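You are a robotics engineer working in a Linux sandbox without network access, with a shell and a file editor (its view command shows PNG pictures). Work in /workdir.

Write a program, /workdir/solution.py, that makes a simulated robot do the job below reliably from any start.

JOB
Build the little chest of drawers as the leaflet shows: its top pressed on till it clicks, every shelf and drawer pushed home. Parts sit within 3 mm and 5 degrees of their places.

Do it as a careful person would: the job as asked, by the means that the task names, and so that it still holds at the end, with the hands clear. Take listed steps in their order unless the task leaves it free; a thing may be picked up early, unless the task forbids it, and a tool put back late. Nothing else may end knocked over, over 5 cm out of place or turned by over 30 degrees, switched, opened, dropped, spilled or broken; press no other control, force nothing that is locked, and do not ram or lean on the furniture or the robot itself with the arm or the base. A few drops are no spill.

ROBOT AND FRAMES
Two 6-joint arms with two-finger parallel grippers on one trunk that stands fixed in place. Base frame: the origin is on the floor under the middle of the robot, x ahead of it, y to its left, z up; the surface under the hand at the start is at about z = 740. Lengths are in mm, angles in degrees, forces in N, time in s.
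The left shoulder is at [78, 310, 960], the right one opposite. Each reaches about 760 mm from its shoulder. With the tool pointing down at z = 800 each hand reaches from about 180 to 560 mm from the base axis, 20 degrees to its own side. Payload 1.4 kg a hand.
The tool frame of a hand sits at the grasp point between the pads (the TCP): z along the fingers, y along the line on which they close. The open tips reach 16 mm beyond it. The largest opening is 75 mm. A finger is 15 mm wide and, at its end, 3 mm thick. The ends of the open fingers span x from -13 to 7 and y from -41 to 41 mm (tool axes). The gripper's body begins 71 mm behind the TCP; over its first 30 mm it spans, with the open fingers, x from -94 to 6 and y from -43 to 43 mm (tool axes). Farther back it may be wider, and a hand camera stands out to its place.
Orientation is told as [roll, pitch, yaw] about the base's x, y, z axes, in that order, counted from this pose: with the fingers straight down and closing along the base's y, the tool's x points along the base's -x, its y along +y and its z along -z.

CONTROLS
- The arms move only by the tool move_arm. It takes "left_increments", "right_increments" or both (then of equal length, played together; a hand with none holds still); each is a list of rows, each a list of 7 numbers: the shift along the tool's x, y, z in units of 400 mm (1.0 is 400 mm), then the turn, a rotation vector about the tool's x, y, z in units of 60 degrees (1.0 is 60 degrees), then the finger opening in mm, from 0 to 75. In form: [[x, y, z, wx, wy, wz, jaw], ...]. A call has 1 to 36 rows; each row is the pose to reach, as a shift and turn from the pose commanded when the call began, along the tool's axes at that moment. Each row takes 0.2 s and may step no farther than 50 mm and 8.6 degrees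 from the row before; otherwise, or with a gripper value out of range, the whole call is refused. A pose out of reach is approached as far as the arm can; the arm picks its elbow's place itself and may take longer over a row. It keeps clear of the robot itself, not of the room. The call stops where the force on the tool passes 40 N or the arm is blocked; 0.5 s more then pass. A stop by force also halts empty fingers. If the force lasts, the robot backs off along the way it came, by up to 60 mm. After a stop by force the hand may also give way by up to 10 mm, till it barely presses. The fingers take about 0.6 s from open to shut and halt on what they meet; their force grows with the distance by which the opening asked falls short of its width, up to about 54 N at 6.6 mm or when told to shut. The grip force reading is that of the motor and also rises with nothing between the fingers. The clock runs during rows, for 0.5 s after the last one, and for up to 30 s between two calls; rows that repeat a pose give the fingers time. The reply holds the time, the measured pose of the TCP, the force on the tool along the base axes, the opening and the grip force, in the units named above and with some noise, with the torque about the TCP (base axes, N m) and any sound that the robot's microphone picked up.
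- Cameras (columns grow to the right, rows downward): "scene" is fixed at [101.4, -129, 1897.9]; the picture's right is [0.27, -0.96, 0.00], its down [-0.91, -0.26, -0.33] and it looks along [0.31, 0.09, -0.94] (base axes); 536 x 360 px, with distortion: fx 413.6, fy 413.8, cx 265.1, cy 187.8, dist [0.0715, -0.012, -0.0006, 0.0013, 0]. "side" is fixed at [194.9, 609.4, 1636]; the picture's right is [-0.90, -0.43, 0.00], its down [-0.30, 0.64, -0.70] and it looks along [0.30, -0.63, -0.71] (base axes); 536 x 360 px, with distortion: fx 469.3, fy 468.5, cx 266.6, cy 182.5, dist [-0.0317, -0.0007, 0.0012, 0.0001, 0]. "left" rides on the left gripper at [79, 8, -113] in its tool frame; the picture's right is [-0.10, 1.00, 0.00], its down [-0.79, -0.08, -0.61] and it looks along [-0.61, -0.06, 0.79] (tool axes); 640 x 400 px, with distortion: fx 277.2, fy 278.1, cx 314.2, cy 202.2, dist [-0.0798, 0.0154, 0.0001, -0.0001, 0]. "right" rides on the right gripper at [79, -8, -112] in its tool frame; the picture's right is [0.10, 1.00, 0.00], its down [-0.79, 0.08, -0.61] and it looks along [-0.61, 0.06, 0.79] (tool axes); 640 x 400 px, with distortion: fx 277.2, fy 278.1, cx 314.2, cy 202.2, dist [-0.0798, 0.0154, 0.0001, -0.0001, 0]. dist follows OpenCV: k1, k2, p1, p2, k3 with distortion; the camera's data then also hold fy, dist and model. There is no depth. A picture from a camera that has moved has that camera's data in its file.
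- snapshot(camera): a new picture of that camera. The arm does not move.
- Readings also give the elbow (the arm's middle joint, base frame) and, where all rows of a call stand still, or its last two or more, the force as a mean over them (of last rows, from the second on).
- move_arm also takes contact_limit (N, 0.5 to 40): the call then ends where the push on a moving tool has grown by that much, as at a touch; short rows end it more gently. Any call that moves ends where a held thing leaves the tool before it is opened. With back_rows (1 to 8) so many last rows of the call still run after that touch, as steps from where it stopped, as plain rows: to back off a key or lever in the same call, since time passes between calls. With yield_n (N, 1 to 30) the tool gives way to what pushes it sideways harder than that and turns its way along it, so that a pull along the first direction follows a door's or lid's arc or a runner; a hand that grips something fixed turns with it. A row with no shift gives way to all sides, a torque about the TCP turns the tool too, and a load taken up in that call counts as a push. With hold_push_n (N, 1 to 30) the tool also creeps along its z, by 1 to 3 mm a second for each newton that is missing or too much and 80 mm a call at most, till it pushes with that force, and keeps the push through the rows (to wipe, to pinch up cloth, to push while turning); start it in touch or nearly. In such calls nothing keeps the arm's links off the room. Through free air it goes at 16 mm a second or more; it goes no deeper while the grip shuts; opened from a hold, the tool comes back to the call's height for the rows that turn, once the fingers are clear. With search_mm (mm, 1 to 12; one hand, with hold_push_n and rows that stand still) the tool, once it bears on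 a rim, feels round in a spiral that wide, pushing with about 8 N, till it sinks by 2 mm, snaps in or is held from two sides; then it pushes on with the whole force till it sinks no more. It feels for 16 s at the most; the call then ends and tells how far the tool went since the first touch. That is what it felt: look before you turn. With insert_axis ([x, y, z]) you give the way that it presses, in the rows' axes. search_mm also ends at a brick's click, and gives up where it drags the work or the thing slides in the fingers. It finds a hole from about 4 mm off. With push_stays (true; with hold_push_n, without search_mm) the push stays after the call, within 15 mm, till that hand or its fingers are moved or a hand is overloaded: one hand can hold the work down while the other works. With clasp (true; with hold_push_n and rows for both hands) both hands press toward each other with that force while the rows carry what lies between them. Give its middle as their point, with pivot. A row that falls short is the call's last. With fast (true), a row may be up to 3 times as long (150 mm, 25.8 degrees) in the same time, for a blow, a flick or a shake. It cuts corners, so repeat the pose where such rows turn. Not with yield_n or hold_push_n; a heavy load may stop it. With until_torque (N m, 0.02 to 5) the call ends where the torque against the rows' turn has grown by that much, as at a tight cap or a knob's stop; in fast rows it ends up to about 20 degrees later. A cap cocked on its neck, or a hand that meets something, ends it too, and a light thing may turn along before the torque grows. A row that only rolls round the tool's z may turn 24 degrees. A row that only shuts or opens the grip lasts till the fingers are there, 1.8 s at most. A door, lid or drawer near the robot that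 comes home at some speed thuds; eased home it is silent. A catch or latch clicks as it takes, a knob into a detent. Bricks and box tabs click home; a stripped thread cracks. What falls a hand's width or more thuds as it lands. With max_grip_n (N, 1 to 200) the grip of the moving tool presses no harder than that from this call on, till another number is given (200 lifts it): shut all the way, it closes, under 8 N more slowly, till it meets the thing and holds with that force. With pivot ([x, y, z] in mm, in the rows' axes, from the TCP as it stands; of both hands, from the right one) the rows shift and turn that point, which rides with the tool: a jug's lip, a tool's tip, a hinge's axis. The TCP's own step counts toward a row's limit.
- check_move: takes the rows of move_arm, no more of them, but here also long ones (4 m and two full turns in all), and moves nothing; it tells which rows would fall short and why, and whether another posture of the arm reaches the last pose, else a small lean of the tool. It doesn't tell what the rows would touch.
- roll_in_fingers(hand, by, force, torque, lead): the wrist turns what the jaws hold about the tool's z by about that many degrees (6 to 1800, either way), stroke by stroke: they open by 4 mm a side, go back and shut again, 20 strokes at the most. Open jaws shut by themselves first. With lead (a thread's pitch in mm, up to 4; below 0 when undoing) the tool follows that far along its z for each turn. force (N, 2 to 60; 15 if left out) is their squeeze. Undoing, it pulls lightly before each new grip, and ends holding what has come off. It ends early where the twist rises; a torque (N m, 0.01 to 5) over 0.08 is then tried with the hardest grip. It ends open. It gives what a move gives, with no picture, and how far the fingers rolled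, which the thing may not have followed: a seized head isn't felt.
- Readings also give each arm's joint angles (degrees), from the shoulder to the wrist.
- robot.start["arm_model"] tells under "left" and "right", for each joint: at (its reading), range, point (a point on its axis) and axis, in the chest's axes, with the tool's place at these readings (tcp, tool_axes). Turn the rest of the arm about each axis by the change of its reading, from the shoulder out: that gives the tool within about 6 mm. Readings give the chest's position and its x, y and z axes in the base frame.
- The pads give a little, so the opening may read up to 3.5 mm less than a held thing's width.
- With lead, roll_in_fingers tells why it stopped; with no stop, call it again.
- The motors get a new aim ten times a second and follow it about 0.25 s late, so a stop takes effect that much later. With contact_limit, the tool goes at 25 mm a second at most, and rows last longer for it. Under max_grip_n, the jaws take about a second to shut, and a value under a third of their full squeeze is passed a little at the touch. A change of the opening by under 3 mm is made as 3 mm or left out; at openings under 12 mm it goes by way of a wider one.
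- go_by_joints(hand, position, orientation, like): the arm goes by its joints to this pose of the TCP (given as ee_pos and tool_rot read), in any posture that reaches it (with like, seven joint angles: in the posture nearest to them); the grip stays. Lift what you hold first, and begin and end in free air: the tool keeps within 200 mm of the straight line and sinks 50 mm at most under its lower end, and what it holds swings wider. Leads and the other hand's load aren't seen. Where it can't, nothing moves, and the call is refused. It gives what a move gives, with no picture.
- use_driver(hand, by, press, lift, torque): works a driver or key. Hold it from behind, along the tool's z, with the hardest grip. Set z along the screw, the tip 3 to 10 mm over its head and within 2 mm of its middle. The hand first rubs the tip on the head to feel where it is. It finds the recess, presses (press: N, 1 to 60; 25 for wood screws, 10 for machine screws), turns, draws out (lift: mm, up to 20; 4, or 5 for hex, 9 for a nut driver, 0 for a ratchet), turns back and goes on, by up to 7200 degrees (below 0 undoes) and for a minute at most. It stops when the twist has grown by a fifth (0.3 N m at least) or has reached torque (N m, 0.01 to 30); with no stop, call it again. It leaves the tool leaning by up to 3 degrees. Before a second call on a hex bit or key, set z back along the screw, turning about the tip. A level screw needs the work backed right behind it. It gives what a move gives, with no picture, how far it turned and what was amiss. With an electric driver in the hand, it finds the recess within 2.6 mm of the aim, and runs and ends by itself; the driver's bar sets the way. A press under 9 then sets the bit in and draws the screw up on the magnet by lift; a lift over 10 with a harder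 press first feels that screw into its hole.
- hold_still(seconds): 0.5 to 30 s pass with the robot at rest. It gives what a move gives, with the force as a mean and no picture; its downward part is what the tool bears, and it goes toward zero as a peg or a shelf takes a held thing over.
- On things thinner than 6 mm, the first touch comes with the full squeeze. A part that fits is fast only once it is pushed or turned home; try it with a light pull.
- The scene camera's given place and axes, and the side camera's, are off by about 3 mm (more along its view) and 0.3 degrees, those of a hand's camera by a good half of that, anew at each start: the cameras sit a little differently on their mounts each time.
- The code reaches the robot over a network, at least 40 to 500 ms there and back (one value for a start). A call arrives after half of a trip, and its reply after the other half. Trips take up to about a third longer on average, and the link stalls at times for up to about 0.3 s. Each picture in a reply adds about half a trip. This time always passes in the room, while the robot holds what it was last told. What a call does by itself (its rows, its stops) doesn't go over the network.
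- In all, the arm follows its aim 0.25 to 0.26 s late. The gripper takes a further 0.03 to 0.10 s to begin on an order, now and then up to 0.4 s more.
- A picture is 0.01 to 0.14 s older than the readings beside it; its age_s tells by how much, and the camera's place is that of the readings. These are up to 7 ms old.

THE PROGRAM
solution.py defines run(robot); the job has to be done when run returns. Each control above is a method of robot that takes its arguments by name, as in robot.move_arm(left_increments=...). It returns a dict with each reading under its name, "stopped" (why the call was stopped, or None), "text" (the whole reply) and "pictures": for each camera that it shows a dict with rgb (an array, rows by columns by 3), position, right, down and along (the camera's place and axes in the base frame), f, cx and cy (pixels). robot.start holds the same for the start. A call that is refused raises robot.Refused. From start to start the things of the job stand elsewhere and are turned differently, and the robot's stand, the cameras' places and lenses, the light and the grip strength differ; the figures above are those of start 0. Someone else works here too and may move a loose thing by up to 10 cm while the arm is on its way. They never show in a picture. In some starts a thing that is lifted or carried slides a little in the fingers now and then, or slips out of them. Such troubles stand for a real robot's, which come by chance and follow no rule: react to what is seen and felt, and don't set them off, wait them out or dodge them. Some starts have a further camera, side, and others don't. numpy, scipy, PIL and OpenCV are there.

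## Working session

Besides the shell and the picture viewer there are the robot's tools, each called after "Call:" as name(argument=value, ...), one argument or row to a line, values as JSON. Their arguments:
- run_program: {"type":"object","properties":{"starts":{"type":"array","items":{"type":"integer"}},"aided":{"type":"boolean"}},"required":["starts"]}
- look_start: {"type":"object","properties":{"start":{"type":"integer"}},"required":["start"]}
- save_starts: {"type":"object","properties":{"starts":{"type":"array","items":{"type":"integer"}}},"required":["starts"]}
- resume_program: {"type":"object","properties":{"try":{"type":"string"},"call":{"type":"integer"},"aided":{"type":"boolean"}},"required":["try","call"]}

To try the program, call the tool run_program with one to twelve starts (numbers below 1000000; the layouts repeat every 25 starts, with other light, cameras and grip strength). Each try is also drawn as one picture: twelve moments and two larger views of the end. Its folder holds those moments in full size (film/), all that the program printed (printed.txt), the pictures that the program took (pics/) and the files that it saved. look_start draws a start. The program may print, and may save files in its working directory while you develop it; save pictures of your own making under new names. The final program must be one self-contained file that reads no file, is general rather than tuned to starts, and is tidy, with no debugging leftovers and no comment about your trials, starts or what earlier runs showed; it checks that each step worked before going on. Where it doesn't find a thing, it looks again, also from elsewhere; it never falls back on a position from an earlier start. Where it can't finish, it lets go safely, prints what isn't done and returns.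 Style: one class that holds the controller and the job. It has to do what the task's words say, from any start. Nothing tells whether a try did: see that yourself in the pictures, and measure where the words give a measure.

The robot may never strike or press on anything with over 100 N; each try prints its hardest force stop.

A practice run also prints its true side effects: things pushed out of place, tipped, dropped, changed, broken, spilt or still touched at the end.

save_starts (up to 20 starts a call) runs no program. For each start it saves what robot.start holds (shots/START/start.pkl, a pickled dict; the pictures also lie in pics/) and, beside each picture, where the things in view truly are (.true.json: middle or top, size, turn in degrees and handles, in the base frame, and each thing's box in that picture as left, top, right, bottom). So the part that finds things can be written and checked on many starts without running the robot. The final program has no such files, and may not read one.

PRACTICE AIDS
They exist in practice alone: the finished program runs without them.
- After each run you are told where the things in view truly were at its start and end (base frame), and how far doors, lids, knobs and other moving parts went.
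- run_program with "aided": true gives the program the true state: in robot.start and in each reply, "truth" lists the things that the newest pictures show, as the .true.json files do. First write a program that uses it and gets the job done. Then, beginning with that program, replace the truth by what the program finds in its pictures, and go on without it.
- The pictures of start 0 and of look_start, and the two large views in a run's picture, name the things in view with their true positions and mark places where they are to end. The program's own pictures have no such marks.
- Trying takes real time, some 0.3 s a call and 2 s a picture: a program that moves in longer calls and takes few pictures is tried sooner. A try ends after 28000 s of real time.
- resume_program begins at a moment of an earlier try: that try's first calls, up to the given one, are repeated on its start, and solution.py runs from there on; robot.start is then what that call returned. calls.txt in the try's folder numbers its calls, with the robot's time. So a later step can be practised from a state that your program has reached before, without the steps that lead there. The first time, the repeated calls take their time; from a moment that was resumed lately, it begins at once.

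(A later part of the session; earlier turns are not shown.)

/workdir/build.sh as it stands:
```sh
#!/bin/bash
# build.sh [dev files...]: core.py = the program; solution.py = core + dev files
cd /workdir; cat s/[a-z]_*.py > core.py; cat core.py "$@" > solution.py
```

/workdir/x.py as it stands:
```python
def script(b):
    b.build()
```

```bash
cd /workdir; ls; wc -l s/*.py dev.py x.py build.sh
```

```text
build.sh
cmp.py
core.py
dev.py
ed.py
fitall.py
fitarm.py
fiterr.py
fitgeo.py
fitk.py
geo.py
lg.sh
mont.py
off.py
pics
reach.py
runs
s
s_018
shots
solution.py
src
start0
t1.py
t_edges.py
t_scene.py
t_site.py
tmp
tools_truth.py
view.py
x.py
  359 s/a_geometry.py
  111 s/b_pictures.py
  264 s/c_arms.py
  381 s/d_seeing.py
  122 s/e_paths.py
  253 s/f_hands.py
  184 s/g_job.py
  120 dev.py
    2 x.py
    3 build.sh
 1799 total
```

```bash
cd /workdir; cat s/a_geometry.py
```

```text
"""Builds the little chest of drawers with two arms, guided by the cameras on the hands.

One Kalman filter holds the pose of every part and the errors of both arms. Each picture updates
it by fitting the edges of the parts' models. Lengths are in mm. A part's frame has x toward the
back of the chest, y to the left and z up. A twist is (shift, rotation vector).
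"""
from itertools import product
from types import SimpleNamespace

import cv2
import numpy as np
from scipy.ndimage import gaussian_filter1d
from scipy.sparse.csgraph import dijkstra
from scipy.spatial import ConvexHull
from scipy.spatial.transform import Rotation

DEG = np.pi / 180
HANDS = ("left", "right")


# ---------------------------------------------------------------- poses

def pose(turn=np.eye(3), place=(0, 0, 0)):
    result = np.eye(4)
    result[:3, :3], result[:3, 3] = turn, place
    return result


def at(x=0, y=0, z=0, yaw=0, pitch=0, roll=0):
    return pose(Rotation.from_euler("xyz", [roll, pitch, yaw], degrees=True).as_matrix(), (x, y, z))


def tool_at(x, y, z, yaw=0, lean=0, roll=0):
    """Tool pose with the fingers down, then leaning forward by lean."""
    return at(x, y, z, yaw, -lean, roll) @ np.diag([-1., 1, -1, 1])


def about(point, x=0, y=0, z=0, **angles):
    """A turn about a point, and a shift."""
    return at(*np.add(point, (x, y, z)), **angles) @ at(*np.negative(point))


def inv(frame):
    return pose(frame[:3, :3].T, -frame[:3, :3].T @ frame[:3, 3])


def apply(frame, points):
    return np.asarray(points, float) @ frame[:3, :3].T + frame[:3, 3]


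def twisted(twist):
    return pose(cv2.Rodrigues(np.asarray(twist[3:], float))[0], twist[:3])


def rotvec(turn):
    return Rotation.from_matrix(turn).as_rotvec()


def skew(v):
    return np.array([[0, -v[2], v[1]], [v[2], 0, -v[0]], [-v[1], v[0], 0]])


def adjoint(frame):
    turn = frame[:3, :3]
    return np.block([[turn, skew(frame[:3, 3]) @ turn], [np.zeros((3, 3)), turn]])


def unit(v):
    return v / np.maximum(np.linalg.norm(v, axis=-1, keepdims=True), 1e-9)


def wrap(angle):
    return (angle + 180) % 360 - 180


def heading(frame):
    return np.arctan2(frame[1, 0], frame[0, 0]) / DEG


def apart(a, b):
    """Distance in mm and angle in degrees between two poses."""
    return np.linalg.norm(a[:3, 3] - b[:3, 3]), np.linalg.norm(rotvec(a[:3, :3].T @ b[:3, :3])) / DEG


def between(a, b, share):
    turn = rotvec(a[:3, :3].T @ b[:3, :3])
    return pose(a[:3, :3] @ cv2.Rodrigues(turn * share)[0], a[:3, 3] + share * (b[:3, 3] - a[:3, 3]))


def eased(count):
    """Shares of a way, for rows that start and end gently."""
    shares = np.arange(1, count + 1) / count
    return shares - np.sin(2 * np.pi * shares) / (8 * np.pi)


def root(covariance):
    values, vectors = np.linalg.eigh(covariance)
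    return vectors * np.sqrt(np.maximum(values, 0))


# ---------------------------------------------------------------- shapes

def box(x0, x1, y0, y1, z0, z1):
    return np.array(list(product((x0, x1), (y0, y1), (z0, z1))), float)


def make_shape(pieces, plain=()):
    """A union of convex pieces. The plain pieces hide things but give no edges to fit."""
    planes, lines = [], []
    for number, corners in enumerate([*pieces, *plain]):
        faces = np.unique(ConvexHull(corners).equations.round(6), axis=0)
        planes.append(faces)
        touch = np.abs(corners @ faces[:, :3].T + faces[:, 3]) < 1e-3
        if number < len(pieces):
            lines += [(corners[i], corners[j]) for i in range(len(corners)) for j in range(i)
                      if (touch[i] & touch[j]).sum() >= 2]
    most = max(map(len, planes))
    corners = np.vstack([*pieces, *plain])
    shape = SimpleNamespace(low=corners.min(0), high=corners.max(0), corners=corners,
                            planes=np.array([np.vstack([f] + [f[:1]] * (most - len(f))) for f in planes]))
    shape.edges = outer_edges(shape, lines)
    return shape


def outside(shape, points):
    """How far points lie outside a shape (a lower bound); below zero inside it."""
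    normals = shape.planes[..., :3].reshape(-1, 3)
    depth = (points @ normals.T).reshape(points.shape[:-1] + shape.planes.shape[:2]) + shape.planes[..., 3]
    return depth.max(-1).min(-1)


def outer_edges(shape, lines):
    """Of the pieces' edges, the stretches that are creases of the whole shape."""
    angles = (np.arange(24) + .37) * np.pi / 12
    found = {}
    for a, b in lines:
        along = unit(b - a)
        along = along * np.sign(along[np.argmax(np.abs(along))])
        foot = a - (a @ along) * along
        across = unit(np.cross(along, np.eye(3)[np.argmin(np.abs(along))]))
        ring = .2 * (np.outer(np.cos(angles), across) + np.outer(np.sin(angles), np.cross(along, across)))
        cuts = np.unique(np.clip(shape.corners @ along, *sorted((a @ along, b @ along))).round(3))
        filled = (outside(shape, foot + ((cuts[1:] + cuts[:-1]) / 2)[:, None, None] * along + ring) < 0).sum(1)
        spans = found.setdefault(tuple(np.r_[along, foot].round(2)), (along, foot, []))[2]
        spans += [(s, e) for s, e, count in zip(cuts, cuts[1:], filled) if count % 12]
    edges = []
    for along, foot, spans in found.values():
        joined = []
        for start, end in sorted(spans):
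            if joined and start < joined[-1][1] + .01:
                joined[-1][1] = max(end, joined[-1][1])
            else:
                joined.append([start, end])
        edges += [(foot + s * along, foot + e * along) for s, e in joined if e - s > 2.4]
    return np.array(edges).reshape(-1, 2, 3)


def first_hit(shape, origin, rays, grow):
    """Where each ray origin + t * ray enters the shape; infinite where it misses."""
    result = np.full(len(rays), np.inf)
    with np.errstate(divide="ignore", invalid="ignore"):
        t0, t1 = (shape.low - grow - origin) / rays, (shape.high + grow - origin) / rays
        near = np.flatnonzero(np.minimum(t0, t1).max(1) < np.maximum(t0, t1).min(1))
        if len(near):
            normals = shape.planes[..., :3]
            slope = (rays[near] @ normals.reshape(-1, 3).T).reshape(len(near), *normals.shape[:2])
            t = -(normals @ origin + shape.planes[..., 3] - grow) / slope
            enter, leave = np.where(slope < 0, t, -np.inf).max(2), np.where(slope >= 0, t, np.inf).min(2)
            result[near] = np.where((enter < leave) & (leave > 0), enter, np.inf).min(1)
    return result


# ---------------------------------------------------------------- the kit

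PITCH = 66.          # from the divider's middle to a side's
PLINTH_HEIGHT = 24.
PANEL_HEIGHT = 130.6  # between the shoulders
GROOVES = (39.2, 84.7)
GROOVE_WIDTH, GROOVE_DEPTH = 7.2, 3.8
BACK_GROOVE = (58., 65.2)
BOARD_TOP = 749.
RACK_HEIGHT, RAIL_HEIGHT = 22., 9.


def mortised(half_x, z0, z1):
    ys = [-84, *[y + side * 6.4 for y in (-PITCH, 0, PITCH) for side in (-1, 1)], 84]
    webs = [box(-32.5, 32.5, y0, y1, z0, z1) for y0, y1 in zip(ys[::2], ys[1::2])]
    return [box(-half_x, -32.5, -84, 84, z0, z1), box(32.5, half_x, -84, 84, z0, z1), *webs]


def panel(left, right):
    """An upright, its origin at the lower shoulder; left and right tell which faces have grooves."""
    thick = (-5.75, 5.75)  # as the rounded edges look
    thin = (thick[0] + GROOVE_DEPTH * right, thick[1] - GROOVE_DEPTH * left)
    zs = [0, *[z + w for z in GROOVES for w in (0, GROOVE_WIDTH)], PANEL_HEIGHT]
    pieces = [box(-57.8, BACK_GROOVE[0], *(thin if i % 2 else thick), zs[i], zs[i + 1]) for i in range(5)]
    if left != right:
        pieces += [box(*BACK_GROOVE, *thin, 0, PANEL_HEIGHT), box(BACK_GROOVE[1], 69.8, *thick, 0, PANEL_HEIGHT)]
    top = PANEL_HEIGHT + 12.8
    return pieces + [np.vstack([box(-32, 32, *thick, -17, 0), box(-30, 30, -4, 4, -20, -20)[::2]]),
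                     np.vstack([box(-32, 32, *thick, PANEL_HEIGHT, top - 6.5), box(-29, 29, -3, 3, top, top)[::2]])]


def peg(x0, x1, radius, z):
    return np.array([(x, radius * np.cos(a), z + radius * np.sin(a))
                     for x in (x0, x1) for a in np.arange(8) * np.pi / 4])


SHAPES = {
    "board": make_shape([box(-170, 170, -440, 440, -9, 0), box(12.3, 160, 271.5, 436.5, 0, RACK_HEIGHT),
                         *[box(x - 5, x + 5, 105, 436.5, 0, RAIL_HEIGHT) for x in (-125, -55)]]),
    "plinth": make_shape([*mortised(74, 3, PLINTH_HEIGHT), box(-74, 74, -84, 84, 0, 3)]),
    "top": make_shape([*mortised(70, 0, 12), box(-7.8, 7.8, -47, 47, 31.5, 43.4),
                       *[box(-7, 7, y - 5, y + 5, 12, 31.5) for y in (-36, 36)]]),
    "left side": make_shape(panel(False, True)),
    "divider": make_shape(panel(True, True)),
    "right side": make_shape(panel(True, False)),
    "back": make_shape([box(-3, 3, -63.5, 63.5, 0, 130)]),
    "shelf": make_shape([box(-58, 58, -30, 30, 0, 6)]),
    "drawer": make_shape([box(-57.3, 57.3, -26, 26, 0, 4), *[box(-57.3, 57.3, *y, 4, 38) for y in ((-26, -22.5), (22.5, 26))],
                          box(-57.3, -50.3, -22.5, 22.5, 4, 38), box(53.2, 57.3, -22.5, 22.5, 4, 38)],
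                         [peg(-65, -57, 4, 19), peg(-73, -65, 8, 19)]),
}
DRAWER_BOX = make_shape([], [box(-57, 57, -26, 26, 0, 38)])
KNOB = np.array([(x, 8 * np.cos(a), 19 + 8 * np.sin(a)) for x in (-72.5, -65.5) for a in np.arange(12) * np.pi / 6])
# Beside the board the hands keep out of the leaflet behind it and the boxes to its right.
SURROUNDINGS = make_shape([], [np.vstack([box(205, 600, -300, 380, -9, -9), box(340, 600, -300, 380, 380, 380)]),
                               box(-300, 400, -900, -580, -9, 70)])
RACK_SLOTS = {"right side": at(85, 290, RACK_HEIGHT), "divider": at(85, 334, RACK_HEIGHT),
              "left side": at(85, 378, RACK_HEIGHT), "back": at(85, 417, 6, 90)}
WEIGHTS = {"plinth": 3.5, "top": 1.9, "left side": 1.4, "right side": 1.4, "divider": 1.25, "back": .65, "shelf": .25,
           "drawer": .45}
HANDLE_SPOTS = {"plinth": box(-4, 4, -33, 33, PLINTH_HEIGHT, PLINTH_HEIGHT), "top": box(-3, 3, -33, 33, 43.4, 43.4)}
FACE_HEIGHT = {"board": 0, "plinth": PLINTH_HEIGHT, "top": 12, "shelf": 6, "drawer": 38}

# Places over the board (x, y, z, yaw, lean, roll) from which each hand looks at it.
TOURS = {
    "left": [(-150, 280, 250, -5, 10, 0), (-130, 390, 200, -45, 30, 0), (-80, 270, 250, -80, 15, 12),
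             (-130, 240, 140, -40, 45, 15), (-160, 170, 160, 30, 20, -12), (-30, 170, 230, -20, 35, -10),
             (-120, 150, 150, -65, 25, -10)],
    "right": [(-140, -100, 250, 10, 10, 0), (-130, -300, 190, 45, 25, 0), (-40, -280, 200, -45, 5, 10),
              (-30, -220, 170, 0, 12, -10), (-140, 0, 160, -45, 12, 0), (-110, 60, 170, 15, 35, 12),
              (-20, -30, 230, 70, 30, -12)],
}


def grips(opening, width, tools):
    """Tool poses in a part's frame, the better ones first, with the jaws' opening and the width that they shut on."""
    return [SimpleNamespace(tool=tool, opening=opening, width=width) for tool in tools]


TOP_GRIPS = grips(40, 16, [tool_at(0, 0, 39, yaw, lean) for lean in (15, 25, 35, 45, 0) for yaw in (90, -90)])
PLINTH_GRIPS = grips(60, 53, [tool_at(0, y, PLINTH_HEIGHT + 3, yaw, lean)
                              for lean in (10, 0, 20) for y in (-33, 33) for yaw in (0, 180)])
UPRIGHT_GRIPS = grips(34, 12, [tool_at(-46, 0, 70, 0, lean) for lean in (50, 45, 55)])
BACK_GRIPS = grips(30, 6, [tool_at(0, 52, 65, -90, lean) for lean in (55, 50, 60)])
BACK_SECOND_GRIPS = grips(40, 6, [tool_at(0, -35, 122, 90, lean) for lean in (55, 50, 60)])
FRONT_GRIPS = {"shelf": grips(74, 60, [tool_at(-54, 0, 11, 0, lean) for lean in (32, 26, 20)]),
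               "drawer": grips(72, 52, [tool_at(-47, 0, 28, 0, lean) for lean in (42, 35, 28)])}
MOVING_GRIPS = {
    "shelf": grips(74, 60, [tool_at(x, 0, 14, yaw, lean) for lean in (5, 20) for x in (-10, 0) for yaw in (0, 180)]),
    "drawer": [*grips(72, 52, [at(yaw=yaw) @ tool_at(x, 0, 31, 0, lean)
                               for x in (0, -30, 30) for lean in (10, 25, 40, -5) for yaw in (0, 180)]),
               *grips(28, 3.5, [tool_at(x, y, 35, yaw, lean)
                                for x in (0, -25, 25) for y in (-24.2, 24.2) for lean in (10, 25) for yaw in (0, 180)]),
               *grips(30, 4, [tool_at(55.2, 0, 36, yaw, lean) for lean in (10, 25, 40) for yaw in (90, -90)])],
}
# Places on the board where a part may be laid to be gripped anew.
STAGES = {"shelf": [at(36, v, RACK_HEIGHT) for v in (312, 356, 398)],
          "drawer": [at(u, v, RAIL_HEIGHT, yaw) for u, yaw in ((-90, -35), (-80, -45), (-90, 35), (-90, 145), (-90, 215))
                     for v in range(165, 380, 40)]}
SPARE_PLACES = [at(u, v, 0, yaw) for v in range(20, -380, -60) for u in (-80, 0, 80) for yaw in range(-180, 180, 45)]
WORK_POSES = {
    "left": [*[tool_at(-46, y, z, 0, 50) for y in (-66, 66) for z in (94, 134)],
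             *[tool_at(x, y, z, 0, 55) for x in (-72, -170) for y in (-33, 33) for z in (45, 136)],
             *[tool_at(x, y, z, 0, 35) for x in (-105, -190) for y in (-33, 33) for z in (52, 144)]],
    "right": [tool_at(61, -35, 287, 90, 55), tool_at(0, 0, 217, 90, 45)],
}


def entry(way, tips, goal, within, fits, sway, stops):
    """How a part goes into its seat, all in the seat's frame.

    The stops are poses with the rows to each; the first tip is lined up at the first stop to within so many mm.
    The part is in once all tips lie where the goal puts them, but for the mm of fits.
    """
    return SimpleNamespace(way=np.array(way, float), tips=tips, goal=goal, within=within, fits=fits, sway=sway, stops=stops)


def back_stop(x, y, z, roll):
    return about((0, 63.5, 0), x, y, z, roll=roll)


def shelf_stop(x, y, yaw):
    return about((58, 30, 3), x, y, yaw=yaw)


def drawer_entry(before, at_edge, after, pitch):
    """The heights lay the drawer against the plinth, the shelf under it or the top."""
    stops = [(-137, -4, before, 1, 1), (-122, -4, before, 1, 5), (-120, -4, at_edge, 1, 4), (-112, -4, at_edge, 1, 6),
             (-111, 3, after, 1, 8), (-105, 2.5, after, .4, 8), (-92, 0, 0, 0, 6)]
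    return entry((1, 0, 0), [(57, 0, 0)], at(-92), (4, 1.5, 1.5), (10, 2.5, 2.5), (0, 1, 1),
                 [(about((57, 26, 0), x, y, z, yaw=-8 * tilt, pitch=pitch * tilt), rows) for x, y, z, tilt, rows in stops])


# The arms are too soft to hit a slot blindly. So one corner leads, is laid against a wall, and the rest follows.
UPRIGHT_ENTRY = entry((0, 0, -1), [(0, 0, -20)], at(z=6), (2, 1.5, 3), (2.2, 2.2, 11.8), (1.5, 2, 0),
                      [(at(-1.5, 0, 24), 1), (at(-1.5, 0, 20), 3), (at(-4, -.5, 13), 14), (at(-5, -1, 6), 7)])
TOP_ENTRY = entry((0, 0, -1), [(0, 0, 0)], at(), (1.5, 1.5, 3), (2.5, 2.5, 7), (1.5, 1.5, 0),
                  [(at(z=18), 1), (at(z=13), 3), (at(0, -2, 6), 14), (at(0, -3, -3), 5)])
BACK_ENTRY = entry((0, 0, -1), [(0, 63, 0), (0, -63, 0)], at(z=105), (1.2, 2, 3), (1.8, 4, 12), (2.5, 0, 0),
                   [(back_stop(2.5, -9, 135, -10), 1), (back_stop(2.5, -9, 115, -10), 8), (back_stop(-1.5, -9, 115, -10), 4),
                    (back_stop(-1, -1.5, 115, -10), 12), (back_stop(-.5, 2, 113, -5), 8), (at(0, 1.5, 111), 6),
                    (at(0, -1.5, 109), 10), (at(z=105), 6)])
SHELF_ENTRY = entry((1, 0, 0), [(58, 0, 3)], at(-95), (3, 1.5, 1.5), (10, 2.5, 2.5), (0, 0, 2.5),
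                    [(shelf_stop(-122, -8, -10), 1), (shelf_stop(-110, -8, -10), 5), (shelf_stop(-110, 3, -10), 14),
                     (shelf_stop(-107, 3, -5), 6), (at(-102, 1.5), 8), (at(-95), 4)])
DRAWER_ENTRIES = {"blue": drawer_entry(4, -2, -2, 2), "yellow": drawer_entry(3.5, 3.5, -2.5, -8),
                  "red": drawer_entry(-3, 3.5, 2, -4)}
DRAWER_FLOORS = {"blue": 0, "yellow": GROOVES[0] + 6, "red": GROOVES[1] + 6}
PUSHERS = {"shelf": tool_at(-75.7, 0, 3, 0, 55), "drawer": tool_at(-75, 0, 22, 0, 55)}  # fingertips on the front

# The hand in its tool frame; a finger's y counts from its pad.
EYE, GAZE = np.array([79, 0, -113]), np.array([-.31, 0, .95])  # the camera and its freest line of sight
FINGER = make_shape([], [np.array([[8, 0, 15], [-8, 0, 16], [-52, 0, -46], [-92, 0, -68], [12, 0, -75], [8, 3.5, 15],
                                   [-8, 3.5, 16], [7, 14.5, -29], [7, 24, -52], [7, 25, -70], [-60, 25, -70.]])])
FINGER_EDGE = np.vstack([np.linspace((8, 0, 15), (-8, 0, 16), 20), np.linspace((-8, 0, 16), (-20, 0, -1), 20)])
PALM = make_shape([], [box(-94, 10, -46, 46, -125, -66), box(-80, -8, -36, 36, -215, -125),
                       box(-10, 92, -20, 20, -130, -100)])
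HAND_BODY = make_shape([], [box(-94, 10, -46, 46, -125, -66), box(-80, -8, -36, 36, -215, -125)])


def finger_frames(gap):
    return [at(y=gap / 2), at(y=-gap / 2) @ np.diag([1., -1, 1, 1])]


def skin(shape, spacing):
    """Points spread over the edges and faces of a shape's pieces."""
    a, b = np.triu_indices(len(shape.corners), 1)
    share = np.linspace(0, 1, 25)[:, None, None]
    points = (shape.corners[a] * share + shape.corners[b] * (1 - share)).reshape(-1, 3)
    points = np.vstack([shape.corners, points[np.abs(outside(shape, points)) < .01]])
    _, first = np.unique((points / spacing).round(), axis=0, return_index=True)
    return np.unique(np.vstack([shape.corners, points[first]]), axis=0)


FINGER_SKIN, PALM_SKIN = skin(FINGER, 9), skin(PALM, 22)
SKINS = {kind: skin(shape, 25) for kind, shape in SHAPES.items()}


def backed_off(thing, tool, way):
    """A tool pose drawn back from a grip: upward from a thing that lies, along the fingers from one that stands."""
    return at(z=way) @ tool if thing.kind in FACE_HEIGHT else tool @ at(z=-way)


def hand_points(gap):
    return np.vstack([apply(frame, FINGER_SKIN) for frame in finger_frames(gap)] + [PALM_SKIN])
```

```bash
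cd /workdir; cat s/b_pictures.py s/c_arms.py
```

```text
# ---------------------------------------------------------------- pictures

def camera_pose(picture):
    u, _, vt = np.linalg.svd(np.c_[picture["right"], picture["down"], picture["along"]])
    return pose(u @ vt, picture["position"])


def make_view(name, picture):
    rgb = np.asarray(picture["rgb"], np.float32) / 255
    grey = rgb.mean(2)
    return SimpleNamespace(
        name=name, rgb=rgb, size=np.array(rgb.shape[1::-1]), given=camera_pose(picture),
        channels=np.dstack([grey, .7 * (rgb[..., 0] - rgb[..., 2]), 1.5 * (rgb[..., 1] - grey)]),
        focal=np.array([picture["f"], picture.get("fy", picture["f"])]),
        centre=np.array([picture["cx"], picture["cy"]]), dist=np.array(picture.get("dist", np.zeros(5)), float))


def pixels(view, points):
    """Pixel positions of points in the camera's frame."""
    flat = points[..., :2] / np.maximum(points[..., 2:], 1)
    x, y = flat[..., :1], flat[..., 1:]
    r2 = np.minimum(x * x + y * y, 3)
    k1, k2, p1, p2, k3 = view.dist
    skewed = np.concatenate([2 * p1 * x * y + p2 * (r2 + 2 * x * x), p1 * (r2 + 2 * y * y) + 2 * p2 * x * y], -1)
    return (flat * (1 + r2 * (k1 + r2 * (k2 + r2 * k3))) + skewed) * view.focal + view.centre


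def in_picture(view, points):
    uv = pixels(view, points)
    ahead = (points[..., 2] > 20) & (np.linalg.norm(points[..., :2], axis=-1) < 1.7 * points[..., 2])
    return ahead & (uv > 3).all(-1) & (uv < view.size - 4).all(-1)


def sample(image, uv):
    return cv2.remap(image, uv.astype(np.float32), None, cv2.INTER_LINEAR, borderMode=cv2.BORDER_REPLICATE)


def edge_profiles(view, ends, reach):
    """Contrast across stretches of edge, in half pixels up to reach on either side of them."""
    normal = unit(ends[:, 1] - ends[:, 0]) @ [[0, 1], [-1, 0]]
    offsets = np.arange(-2 * reach - 4, 2 * reach + 5) / 2
    spots = ends[:, :1] + np.linspace(0, 1, 5)[:, None] * (ends[:, 1:] - ends[:, :1])
    grid = spots[:, :, None] + offsets[:, None] * normal[:, None, None]
    values = sample(view.channels, grid.reshape(len(ends), -1, 2)).reshape(len(ends), 5, -1, 3).mean(1)
    slope = np.linalg.norm(gaussian_filter1d(values, 1.4, axis=1, order=1), axis=2) * 2
    return (slope / (gaussian_filter1d(values[..., 0], 12, axis=1) + .15))[:, 4:-4]


def nearest_peaks(contrast, reach):
    """Offset and trust of the best edge near the middle of each profile."""
    inner = contrast[:, 1:-1]
    offsets = np.arange(inner.shape[1]) / 2 - reach + .5
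    peaks = np.where((inner > contrast[:, :-2]) & (inner >= contrast[:, 2:]), inner, 0)
    best = (peaks * np.exp(-.5 * (offsets / (.6 * reach)) ** 2)).argmax(1)
    rows = np.arange(len(best))
    before, height, after = (contrast[rows, best + k] for k in range(3))
    fine = np.clip(.25 * (before - after) / np.minimum(before - 2 * height + after, -1e-6), -.5, .5)
    return offsets[best] + fine, peaks[rows, best] ** 2 / (height ** 2 + .05 ** 2)


def best_shift(contrast, effect, spread, blur, random):
    """Cross-entropy search for the shift whose effect lays most stretches on edges."""
    score = contrast / (contrast + .1)
    score = gaussian_filter1d(score, 2 * blur, axis=1) - gaussian_filter1d(score, 8 * blur + 4, axis=1)
    middle, rows = score.shape[1] // 2, np.arange(len(score))
    mean, covariance = np.zeros(effect.shape[1]), np.eye(effect.shape[1]) * spread ** 2
    for count in (1500, 500, 400, 300, 300, 200):
        shifts = mean + random.standard_normal((count, len(mean))) @ root(covariance).T
        shifts[0] = mean
        index = np.clip((2 * shifts @ effect.T + middle + .5).astype(int), 0, 2 * middle)
        elite = shifts[np.argsort(.1 * (shifts ** 2).sum(1) - score[rows, index].sum(1))[:25]]
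        mean, covariance = elite.mean(0), 1.2 * np.atleast_2d(np.cov(elite.T)) + .03 * covariance
    return mean


def colour_match(rgb, colour):
    """From -1 to 1: how well pixels show the named colour."""
    red, green, blue = np.moveaxis(rgb + .015, -1, 0)
    warm, yellow = (red - green) / (red + green), (green - blue) / (green + blue)
    margin = {"blue": -(warm + yellow) / 2 - .07, "yellow": np.minimum(yellow - .24, .3 - warm), "red": warm - .29,
              "brown": np.minimum(warm - .06, np.minimum(.33 - warm, .3 - yellow)),
              "wood": np.minimum((green - .42) / 2, np.minimum(.16 - warm, .26 - yellow))}[colour]
    return np.clip(margin / .05, -1, 1)


def outline_evidence(view, ends, size):
    """Above zero where the picture has edges all along an outline that is size pixels wide, else below."""
    shifts = np.array(list(product(np.linspace(-size / 12, size / 12, 5), repeat=2)))
    contrast = edge_profiles(view, (ends + shifts[:, None, None]).reshape(-1, 2, 2), 1).max(1).reshape(len(shifts), -1)
    score = np.average(contrast / (contrast + .05), 1, np.linalg.norm(ends[:, 1] - ends[:, 0], axis=1)).max()
    return np.clip((score - np.clip(.76 - .009 * size, .5, .7)) / .1, -1, 1) * np.clip(size / 15, .5, 2)


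def face_template(kind, yaw, step):
    """Edge directions and area of a part's upper face, as seen from above."""
    shape, height = SHAPES[kind], FACE_HEIGHT[kind]
    turn = at(yaw=yaw)
    half = (np.abs(apply(turn, shape.corners)).max(0)[:2] / step + 2).astype(int)
    template = np.zeros((*(2 * half + 1), 3), np.float32)
    for a, b in apply(turn, shape.edges[(np.abs(shape.edges[..., 2] - height) < .1).all(1)]):
        spots = np.linspace(a, b, int(np.linalg.norm(b - a) / step) + 2)[:, :2]
        across = 2 * np.arctan2(b[0] - a[0], a[1] - b[1])
        np.add.at(template, tuple((spots / step + half).round().astype(int).T), (np.cos(across), np.sin(across), 0))
    template /= np.linalg.norm(template, axis=2).sum()
    grid = np.stack(np.meshgrid(*[np.arange(-h, h + 1) * step for h in half], [0], indexing="ij"), -1)[:, :, 0]
    corners = shape.corners[shape.corners[:, 2] == height]
    beyond = (np.abs(apply(inv(turn), grid)) - corners.max(0))[..., :2].max(-1)
    template[..., 2] = (beyond < 0) / (beyond < 0).sum() * .5
    return template, half


# ---------------------------------------------------------------- kinematics

JOINTS = [0, 1, 3, 4, 5, 6]  # the readings that belong to real joints
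BASE, OFFSET, SAG, LASH, SLACK, MOUNT = (slice(a, b) for a, b in
                                         ((0, 5), (5, 11), (11, 17), (17, 23), (23, 29), (29, 35)))
SLACK_SPREAD = np.array([.12, .08, .08, .1, .1, .1]) * DEG
ERROR_SPREAD = np.r_[7, 7, 4, np.array([1, 1, 1, 1.5, 1.5, 2, 2, 2, 0, .05, .1, .4, .8, 0, .2, .04, .04, .04, .1, .1]) * DEG,
                     SLACK_SPREAD, 1.8, 1.8, 1.8, np.full(3, .2 * DEG)]
STIFFNESS = np.array([80, 80, 80, 10, 10, 10]) * 1000.  # N mm per radian
FRICTION = np.array([.28, .8, .75, .6, .5, .38]) * DEG  # how far each joint trails its command
TREMORS = FRICTION * list(product([1], *[(1, -1)] * 5))  # swings that free all joints


def forward(arm, joints):
    """Tool pose, and a point and the direction of each joint's axis. Takes stacks of joint angles too."""
    angles = (joints - arm.zero)[..., None, None]
    steps = np.eye(4) + np.sin(angles) * arm.screws + (1 - np.cos(angles)) * (arm.screws @ arm.screws)
    frames = [steps[..., 0, :, :]]
    for i in range(1, 6):
        frames.append(frames[-1] @ steps[..., i, :, :])
    lines = np.stack(frames, -3) @ arm.lines
    return frames[-1] @ arm.rest, lines[..., :3, 0], lines[..., :3, 1]


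def inverse(arm, goals, seed, rounds=12):
    """Joint angles for a stack of tool poses, and by how many mm each is missed."""
    joints = np.array(np.broadcast_to(seed, (len(goals), 6)))
    for _ in range(rounds):
        tools, points, axes = forward(arm, joints)
        turn = rotvec(goals[:, :3, :3] @ tools[:, :3, :3].transpose(0, 2, 1))
        error = np.c_[goals[:, :3, 3] - tools[:, :3, 3], 200 * turn]
        miss = np.linalg.norm(error, axis=1)
        if miss.max() < .01:
            break
        effect = np.concatenate([np.cross(axes, tools[:, None, :3, 3] - points), 200 * axes], -1)
        step = np.linalg.solve(effect @ effect.transpose(0, 2, 1) + 30 * np.eye(6), effect @ error[..., None])[..., 0]
        step *= np.minimum(1, .5 / (np.abs(step).max(1, keepdims=True) + 1e-9))
        joints = np.clip(joints + step, *arm.limits)
    return joints, miss


def load_middle(arm):
    return apply(arm.load.local, (arm.load.shape.low + arm.load.shape.high) / 2)


def gravity_torques(arm, joints):
    """Roughly the torque in N m that the arm's weight puts on each joint."""
    tool, points, axes = forward(arm, joints)
    weights = ((points[2], 8, 2), (points[3], 7, 3), (points[4], 4, 4), (apply(tool, (-44, 0, -110)), 9, 6))
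    if arm.load:
        weights += ((apply(tool, load_middle(arm)), WEIGHTS[arm.load.kind], 6),)
    return sum((np.cross(place - points, (0, 0, -newtons / 1000)) * axes).sum(1) * (np.arange(6) < carriers)
               for place, newtons, carriers in weights)


def bend(arm, joints, force, point):
    """By how much the soft joints must be led ahead for a point of the tool to exert a force."""
    tool, points, axes = forward(arm, joints)
    return np.cross(axes, apply(tool, point) - points) @ force / STIFFNESS


def base_error(arm):
    shoulder = pose(place=arm.lines[0, :3, 0])
    return shoulder @ twisted(np.r_[arm.errors[BASE], 0]) @ inv(shoulder)


def joint_errors(arm, joints):
    errors = arm.errors
    return errors[OFFSET] + errors[SAG] * gravity_torques(arm, joints) + errors[LASH] * arm.backlash + errors[SLACK]


def body_gap(arm, joints):
    """For each row of joint angles, how far the hand's camera stays off the robot's stand and the arm's shoulder."""
    eye = (forward(arm, joints)[0] @ pose(place=EYE))[:, :3, 3]
    return np.minimum(np.maximum(eye[:, 0] - 185, eye[:, 2] - 895),
                      np.maximum(np.linalg.norm(eye[:, :2] - arm.lines[0, :2, 0], axis=1) - 105, eye[:, 2] - 1060))


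def read_pose(reply, hand):
    roll, pitch, yaw = reply[hand + "_tool_rot"]
    return tool_at(*reply[hand + "_ee_pos"], yaw, -pitch, roll)


class ChestBuilder:
    """The controller and the job."""

    def __init__(self, robot):
        self.robot = robot
        self.random = np.random.default_rng(0)
        self.covariance = np.zeros((0, 0))
        self.heard = ""
        self.left, self.right = self.arms = [self.make_arm(hand) for hand in HANDS]
        self.scene = SimpleNamespace(parent=None, local=camera_pose(robot.start["pictures"]["scene"]),
                                     block=self.add_state([3, 3, 5, *[.3 * DEG] * 3]))
        self.things = []
        self.board = self.add_thing("board", "brown")
        self.plinth, self.top = self.add_thing("plinth"), self.add_thing("top")
        self.uprights = [self.add_thing(kind) for kind in ("right side", "divider", "left side")]
        self.back = self.add_thing("back", None)
        self.shelves = [self.add_thing("shelf") for _ in range(4)]
        self.drawers = [self.add_thing("drawer", colour) for colour in ("blue", "yellow", "red") for _ in range(2)]

    # ------------------------------------------------------------ arms

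    def make_arm(self, hand):
        start = self.robot.start
        model = start["arm_model"][hand]
        chest = np.array(start["chest position"]).round()
        points, axes = np.array(model["point"])[JOINTS] + chest, unit(np.array(model["axis"])[JOINTS])
        screws = np.zeros((6, 4, 4))
        screws[:, :3, :3], screws[:, :3, 3] = [skew(axis) for axis in axes], np.cross(points, axes)
        u, _, vt = np.linalg.svd(np.array(model["tool_axes"]).T)
        zero, tool = np.array(model["at"])[JOINTS] * DEG, read_pose(start, hand)
        return SimpleNamespace(
            hand=hand, side=1 if hand == "left" else -1, zero=zero, screws=screws,
            lines=np.stack([np.c_[points, np.ones(6)], np.c_[axes, np.zeros(6)]], -1),
            rest=pose(u @ vt, model["tcp"] + chest), limits=np.array(model["range"])[JOINTS].T * DEG,
            mount=inv(tool) @ camera_pose(start["pictures"][hand]), joints=zero.copy(), command=zero.copy(),
            commanded=tool, in_step=False, lead=np.zeros(6), bias=np.zeros(6), backlash=np.zeros(6), tremor=TREMORS[12],
            errors=np.zeros(len(ERROR_SPREAD)), block=self.add_state(ERROR_SPREAD),
            haven=None, focus=np.zeros(3), jaw=75., opening=75., gap=start[hand + "_finger_gap"], load=None)

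    def tool(self, arm, joints=None):
        """The true pose of the tool, as well as it is known."""
        joints = arm.joints if joints is None else joints
        return base_error(arm) @ forward(arm, joints + joint_errors(arm, joints))[0]

    def solve(self, arm, goals):
        """The joint readings at which the tool truly takes these poses, and the misses."""
        goals = inv(base_error(arm)) @ np.array(goals)
        outward = goals[:, :2, 3] - arm.lines[0, :2, 0]
        seeds = np.tile(np.array([0, 10, 100, 40, 90, 0]) * DEG, (len(goals), 1))
        seeds[:, 0] = -np.arctan2(outward[:, 1], outward[:, 0])
        joints, miss = inverse(arm, goals, seeds, 25)
        return joints - joint_errors(arm, joints[len(joints) // 2]), miss

    def reach_margin(self, arm, goals):
        """Degrees by which each pose stays off the joints' limits, a straight elbow and the robot's body."""
        joints, miss = self.solve(arm, goals)
        margins = np.minimum(joints - arm.limits[0], arm.limits[1] - joints) / DEG
        margins[:, 2] = np.minimum(margins[:, 2], (joints[:, 2] / DEG - 26) / 2)
        return np.where(miss < 1, np.minimum(margins.min(1), body_gap(arm, joints) / 2), -10 - miss)

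    def sense(self, arm, reading):
        """Takes in a tool pose as read. The more the arm has moved, the less is known of its slack."""
        joints = inverse(arm, reading[None], arm.joints)[0][0]
        step = joints - arm.joints
        arm.joints, arm.backlash = joints, np.clip(arm.backlash + step / (.18 * DEG), -1, 1)
        travel = np.abs(step).max() / DEG
        keep = np.exp(-travel / 25)
        slack = np.arange(arm.block.start, arm.block.stop)[SLACK]
        arm.errors[SLACK] *= keep
        self.covariance[slack] *= keep
        self.covariance[:, slack] *= keep
        self.covariance[slack, slack] += (1 - keep ** 2 + .08 * np.clip(travel - .1, 0, 1)) * SLACK_SPREAD ** 2

    def take(self, arm, reply):
        self.sense(arm, read_pose(reply, arm.hand))
        arm.gap = reply[arm.hand + "_finger_gap"]

    def send(self, arm, commands):
        """Plays joint commands as rows of tool poses."""
        poses, last = [], arm.commanded
        for goal in forward(arm, np.array(commands))[0]:
            distance, angle = apart(last, goal)
            count = int(max(distance / 46, angle / 7.5)) + 1
            poses += [between(last, goal, k / count) for k in range(1, count + 1)]
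            last = goal
        for first in range(0, len(poses), 36):
            steps = [inv(arm.commanded) @ goal for goal in poses[first:first + 36]]
            rows = [np.r_[s[:3, 3] / 400, rotvec(s[:3, :3]) / DEG / 60, arm.jaw].tolist() for s in steps]
            reply = self.robot.move_arm(**{arm.hand + "_increments": rows})
            arm.commanded = poses[first:first + 36][-1]
            self.take(arm, reply)
            self.heard += "".join(line for line in reply["text"].splitlines() if line.startswith("heard"))
            halted = reply["stopped"] or "out of reach" in reply["text"]
            if halted:
                arm.command, arm.commanded, arm.in_step = arm.joints.copy(), forward(arm, arm.joints)[0], False
            if arm.load and (arm.gap < 1.2 or "left the tool" in str(reply["stopped"])):
                self.lose(arm)
            if halted:
                raise RuntimeError(f"the {arm.hand} arm was stopped")
        arm.command = np.array(commands[-1])

    def lose(self, arm):
        thing, arm.load = arm.load, None
        self.put(thing, None, self.place(thing), 0, 0)
        thing.known = False
        raise RuntimeError(f"the {thing.kind} slipped out of the fingers")

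    def get_in_step(self, arm):
        """Rows are relative, so after a stop the commanded pose is set anew. Needs free air."""
        goal = forward(arm, arm.joints)[0]
        angles = Rotation.from_matrix(goal[:3, :3] @ np.diag([-1, 1, -1])).as_euler("xyz", degrees=True)
        command = arm.joints.copy()
        try:
            reply = self.robot.go_by_joints(hand=arm.hand, position=goal[:3, 3].tolist(), orientation=angles.tolist(),
                                            like=np.insert(command / DEG, 2, 0).tolist())
        except self.robot.Refused:
            return
        arm.command, arm.commanded, arm.in_step = command, goal, not reply["stopped"]
        self.take(arm, reply)

    def follow(self, arm, path, tremor=None, push=None):
        """Leads the joints along a path, ahead of what friction and the load hold back.

        A tremor (a size for each row) keeps the joints from sticking. A push (a force for each row)
        is exerted at the point that the hand works with.
        """
        last, commands = arm.joints, []
        for row, joints in enumerate(path):
            if tremor is None:
                arm.lead = np.clip(arm.lead + 8 * (joints - last), -FRICTION, FRICTION)
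            else:
                arm.lead = arm.tremor * tremor[row] * (-1) ** (len(path) - row)
            commands.append(joints + arm.bias + arm.lead)
            if arm.load:
                commands[-1] += bend(arm, joints, (0, 0, WEIGHTS[arm.load.kind]), load_middle(arm))
            if push is not None:
                commands[-1] += bend(arm, joints, push[row], arm.focus)
            last = joints
        self.send(arm, commands)
        if tremor is not None and max(tremor) > 0:
            arm.backlash = np.zeros(6)

    def work_with(self, arm, point, way=np.zeros(3)):
        """Sets the point of the tool that works, and picks the tremor that moves it least, or mainly along a way."""
        tool, points, axes = forward(arm, arm.joints)
        swings = TREMORS @ np.cross(axes, apply(tool, point) - points)
        arm.focus, arm.tremor = point, TREMORS[np.linalg.norm(swings - .7 * np.outer(swings @ way, way), axis=1).argmin()]

    def joint_path(self, arm, tools):
        joints, miss = inverse(arm, inv(base_error(arm)) @ np.array(tools), arm.joints, 25)
        if miss[-1] > 8:
            raise RuntimeError(f"a pose is out of the {arm.hand} arm's reach")
        return [q - joint_errors(arm, q) for q in joints]

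    def move(self, arm, *goals, step=35):
        """Moves the tool in straight lines through true poses, easing in and out."""
        corners = [self.tool(arm), *goals]
        lengths = [max(distance / step, angle / 6) + 1e-6 for distance, angle in map(apart, corners, corners[1:])]
        tools = []
        for start, end, length in zip(corners, goals, lengths):
            tools += [between(start, end, share) for share in eased(int(1.25 * length) + 1)]
        self.follow(arm, self.joint_path(arm, tools + tools[-1:]))

    def settle(self, arm, goal, within, tries):
        """In free air, goes to a pose with a fading tremor till the working point is within so many mm of its aim."""
        for _ in range(tries):
            start = self.tool(arm)
            count = int(max(apart(start, goal)) / 8) + 1
            path = self.joint_path(arm, [between(start, goal, min(k / count, 1)) for k in range(1, count + 11)])
            self.follow(arm, path, np.r_[np.full(count, 1.5), np.linspace(2.1, .7, 9), 0])
            tool = self.tool(arm)
            if apart(tool, goal)[0] > 18:
                raise RuntimeError(f"something holds the {arm.hand} arm up")
            arm.bias += .6 * np.clip(path[-1] - arm.joints, -DEG, DEG)
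            if np.hypot(np.linalg.norm(apply(tool, arm.focus) - apply(goal, arm.focus)), apart(tool, goal)[1]) < within:
                break

    def set_jaw(self, arm, jaw, rows=4):
        arm.jaw = float(jaw)
        self.send(arm, [arm.command] * rows)
```

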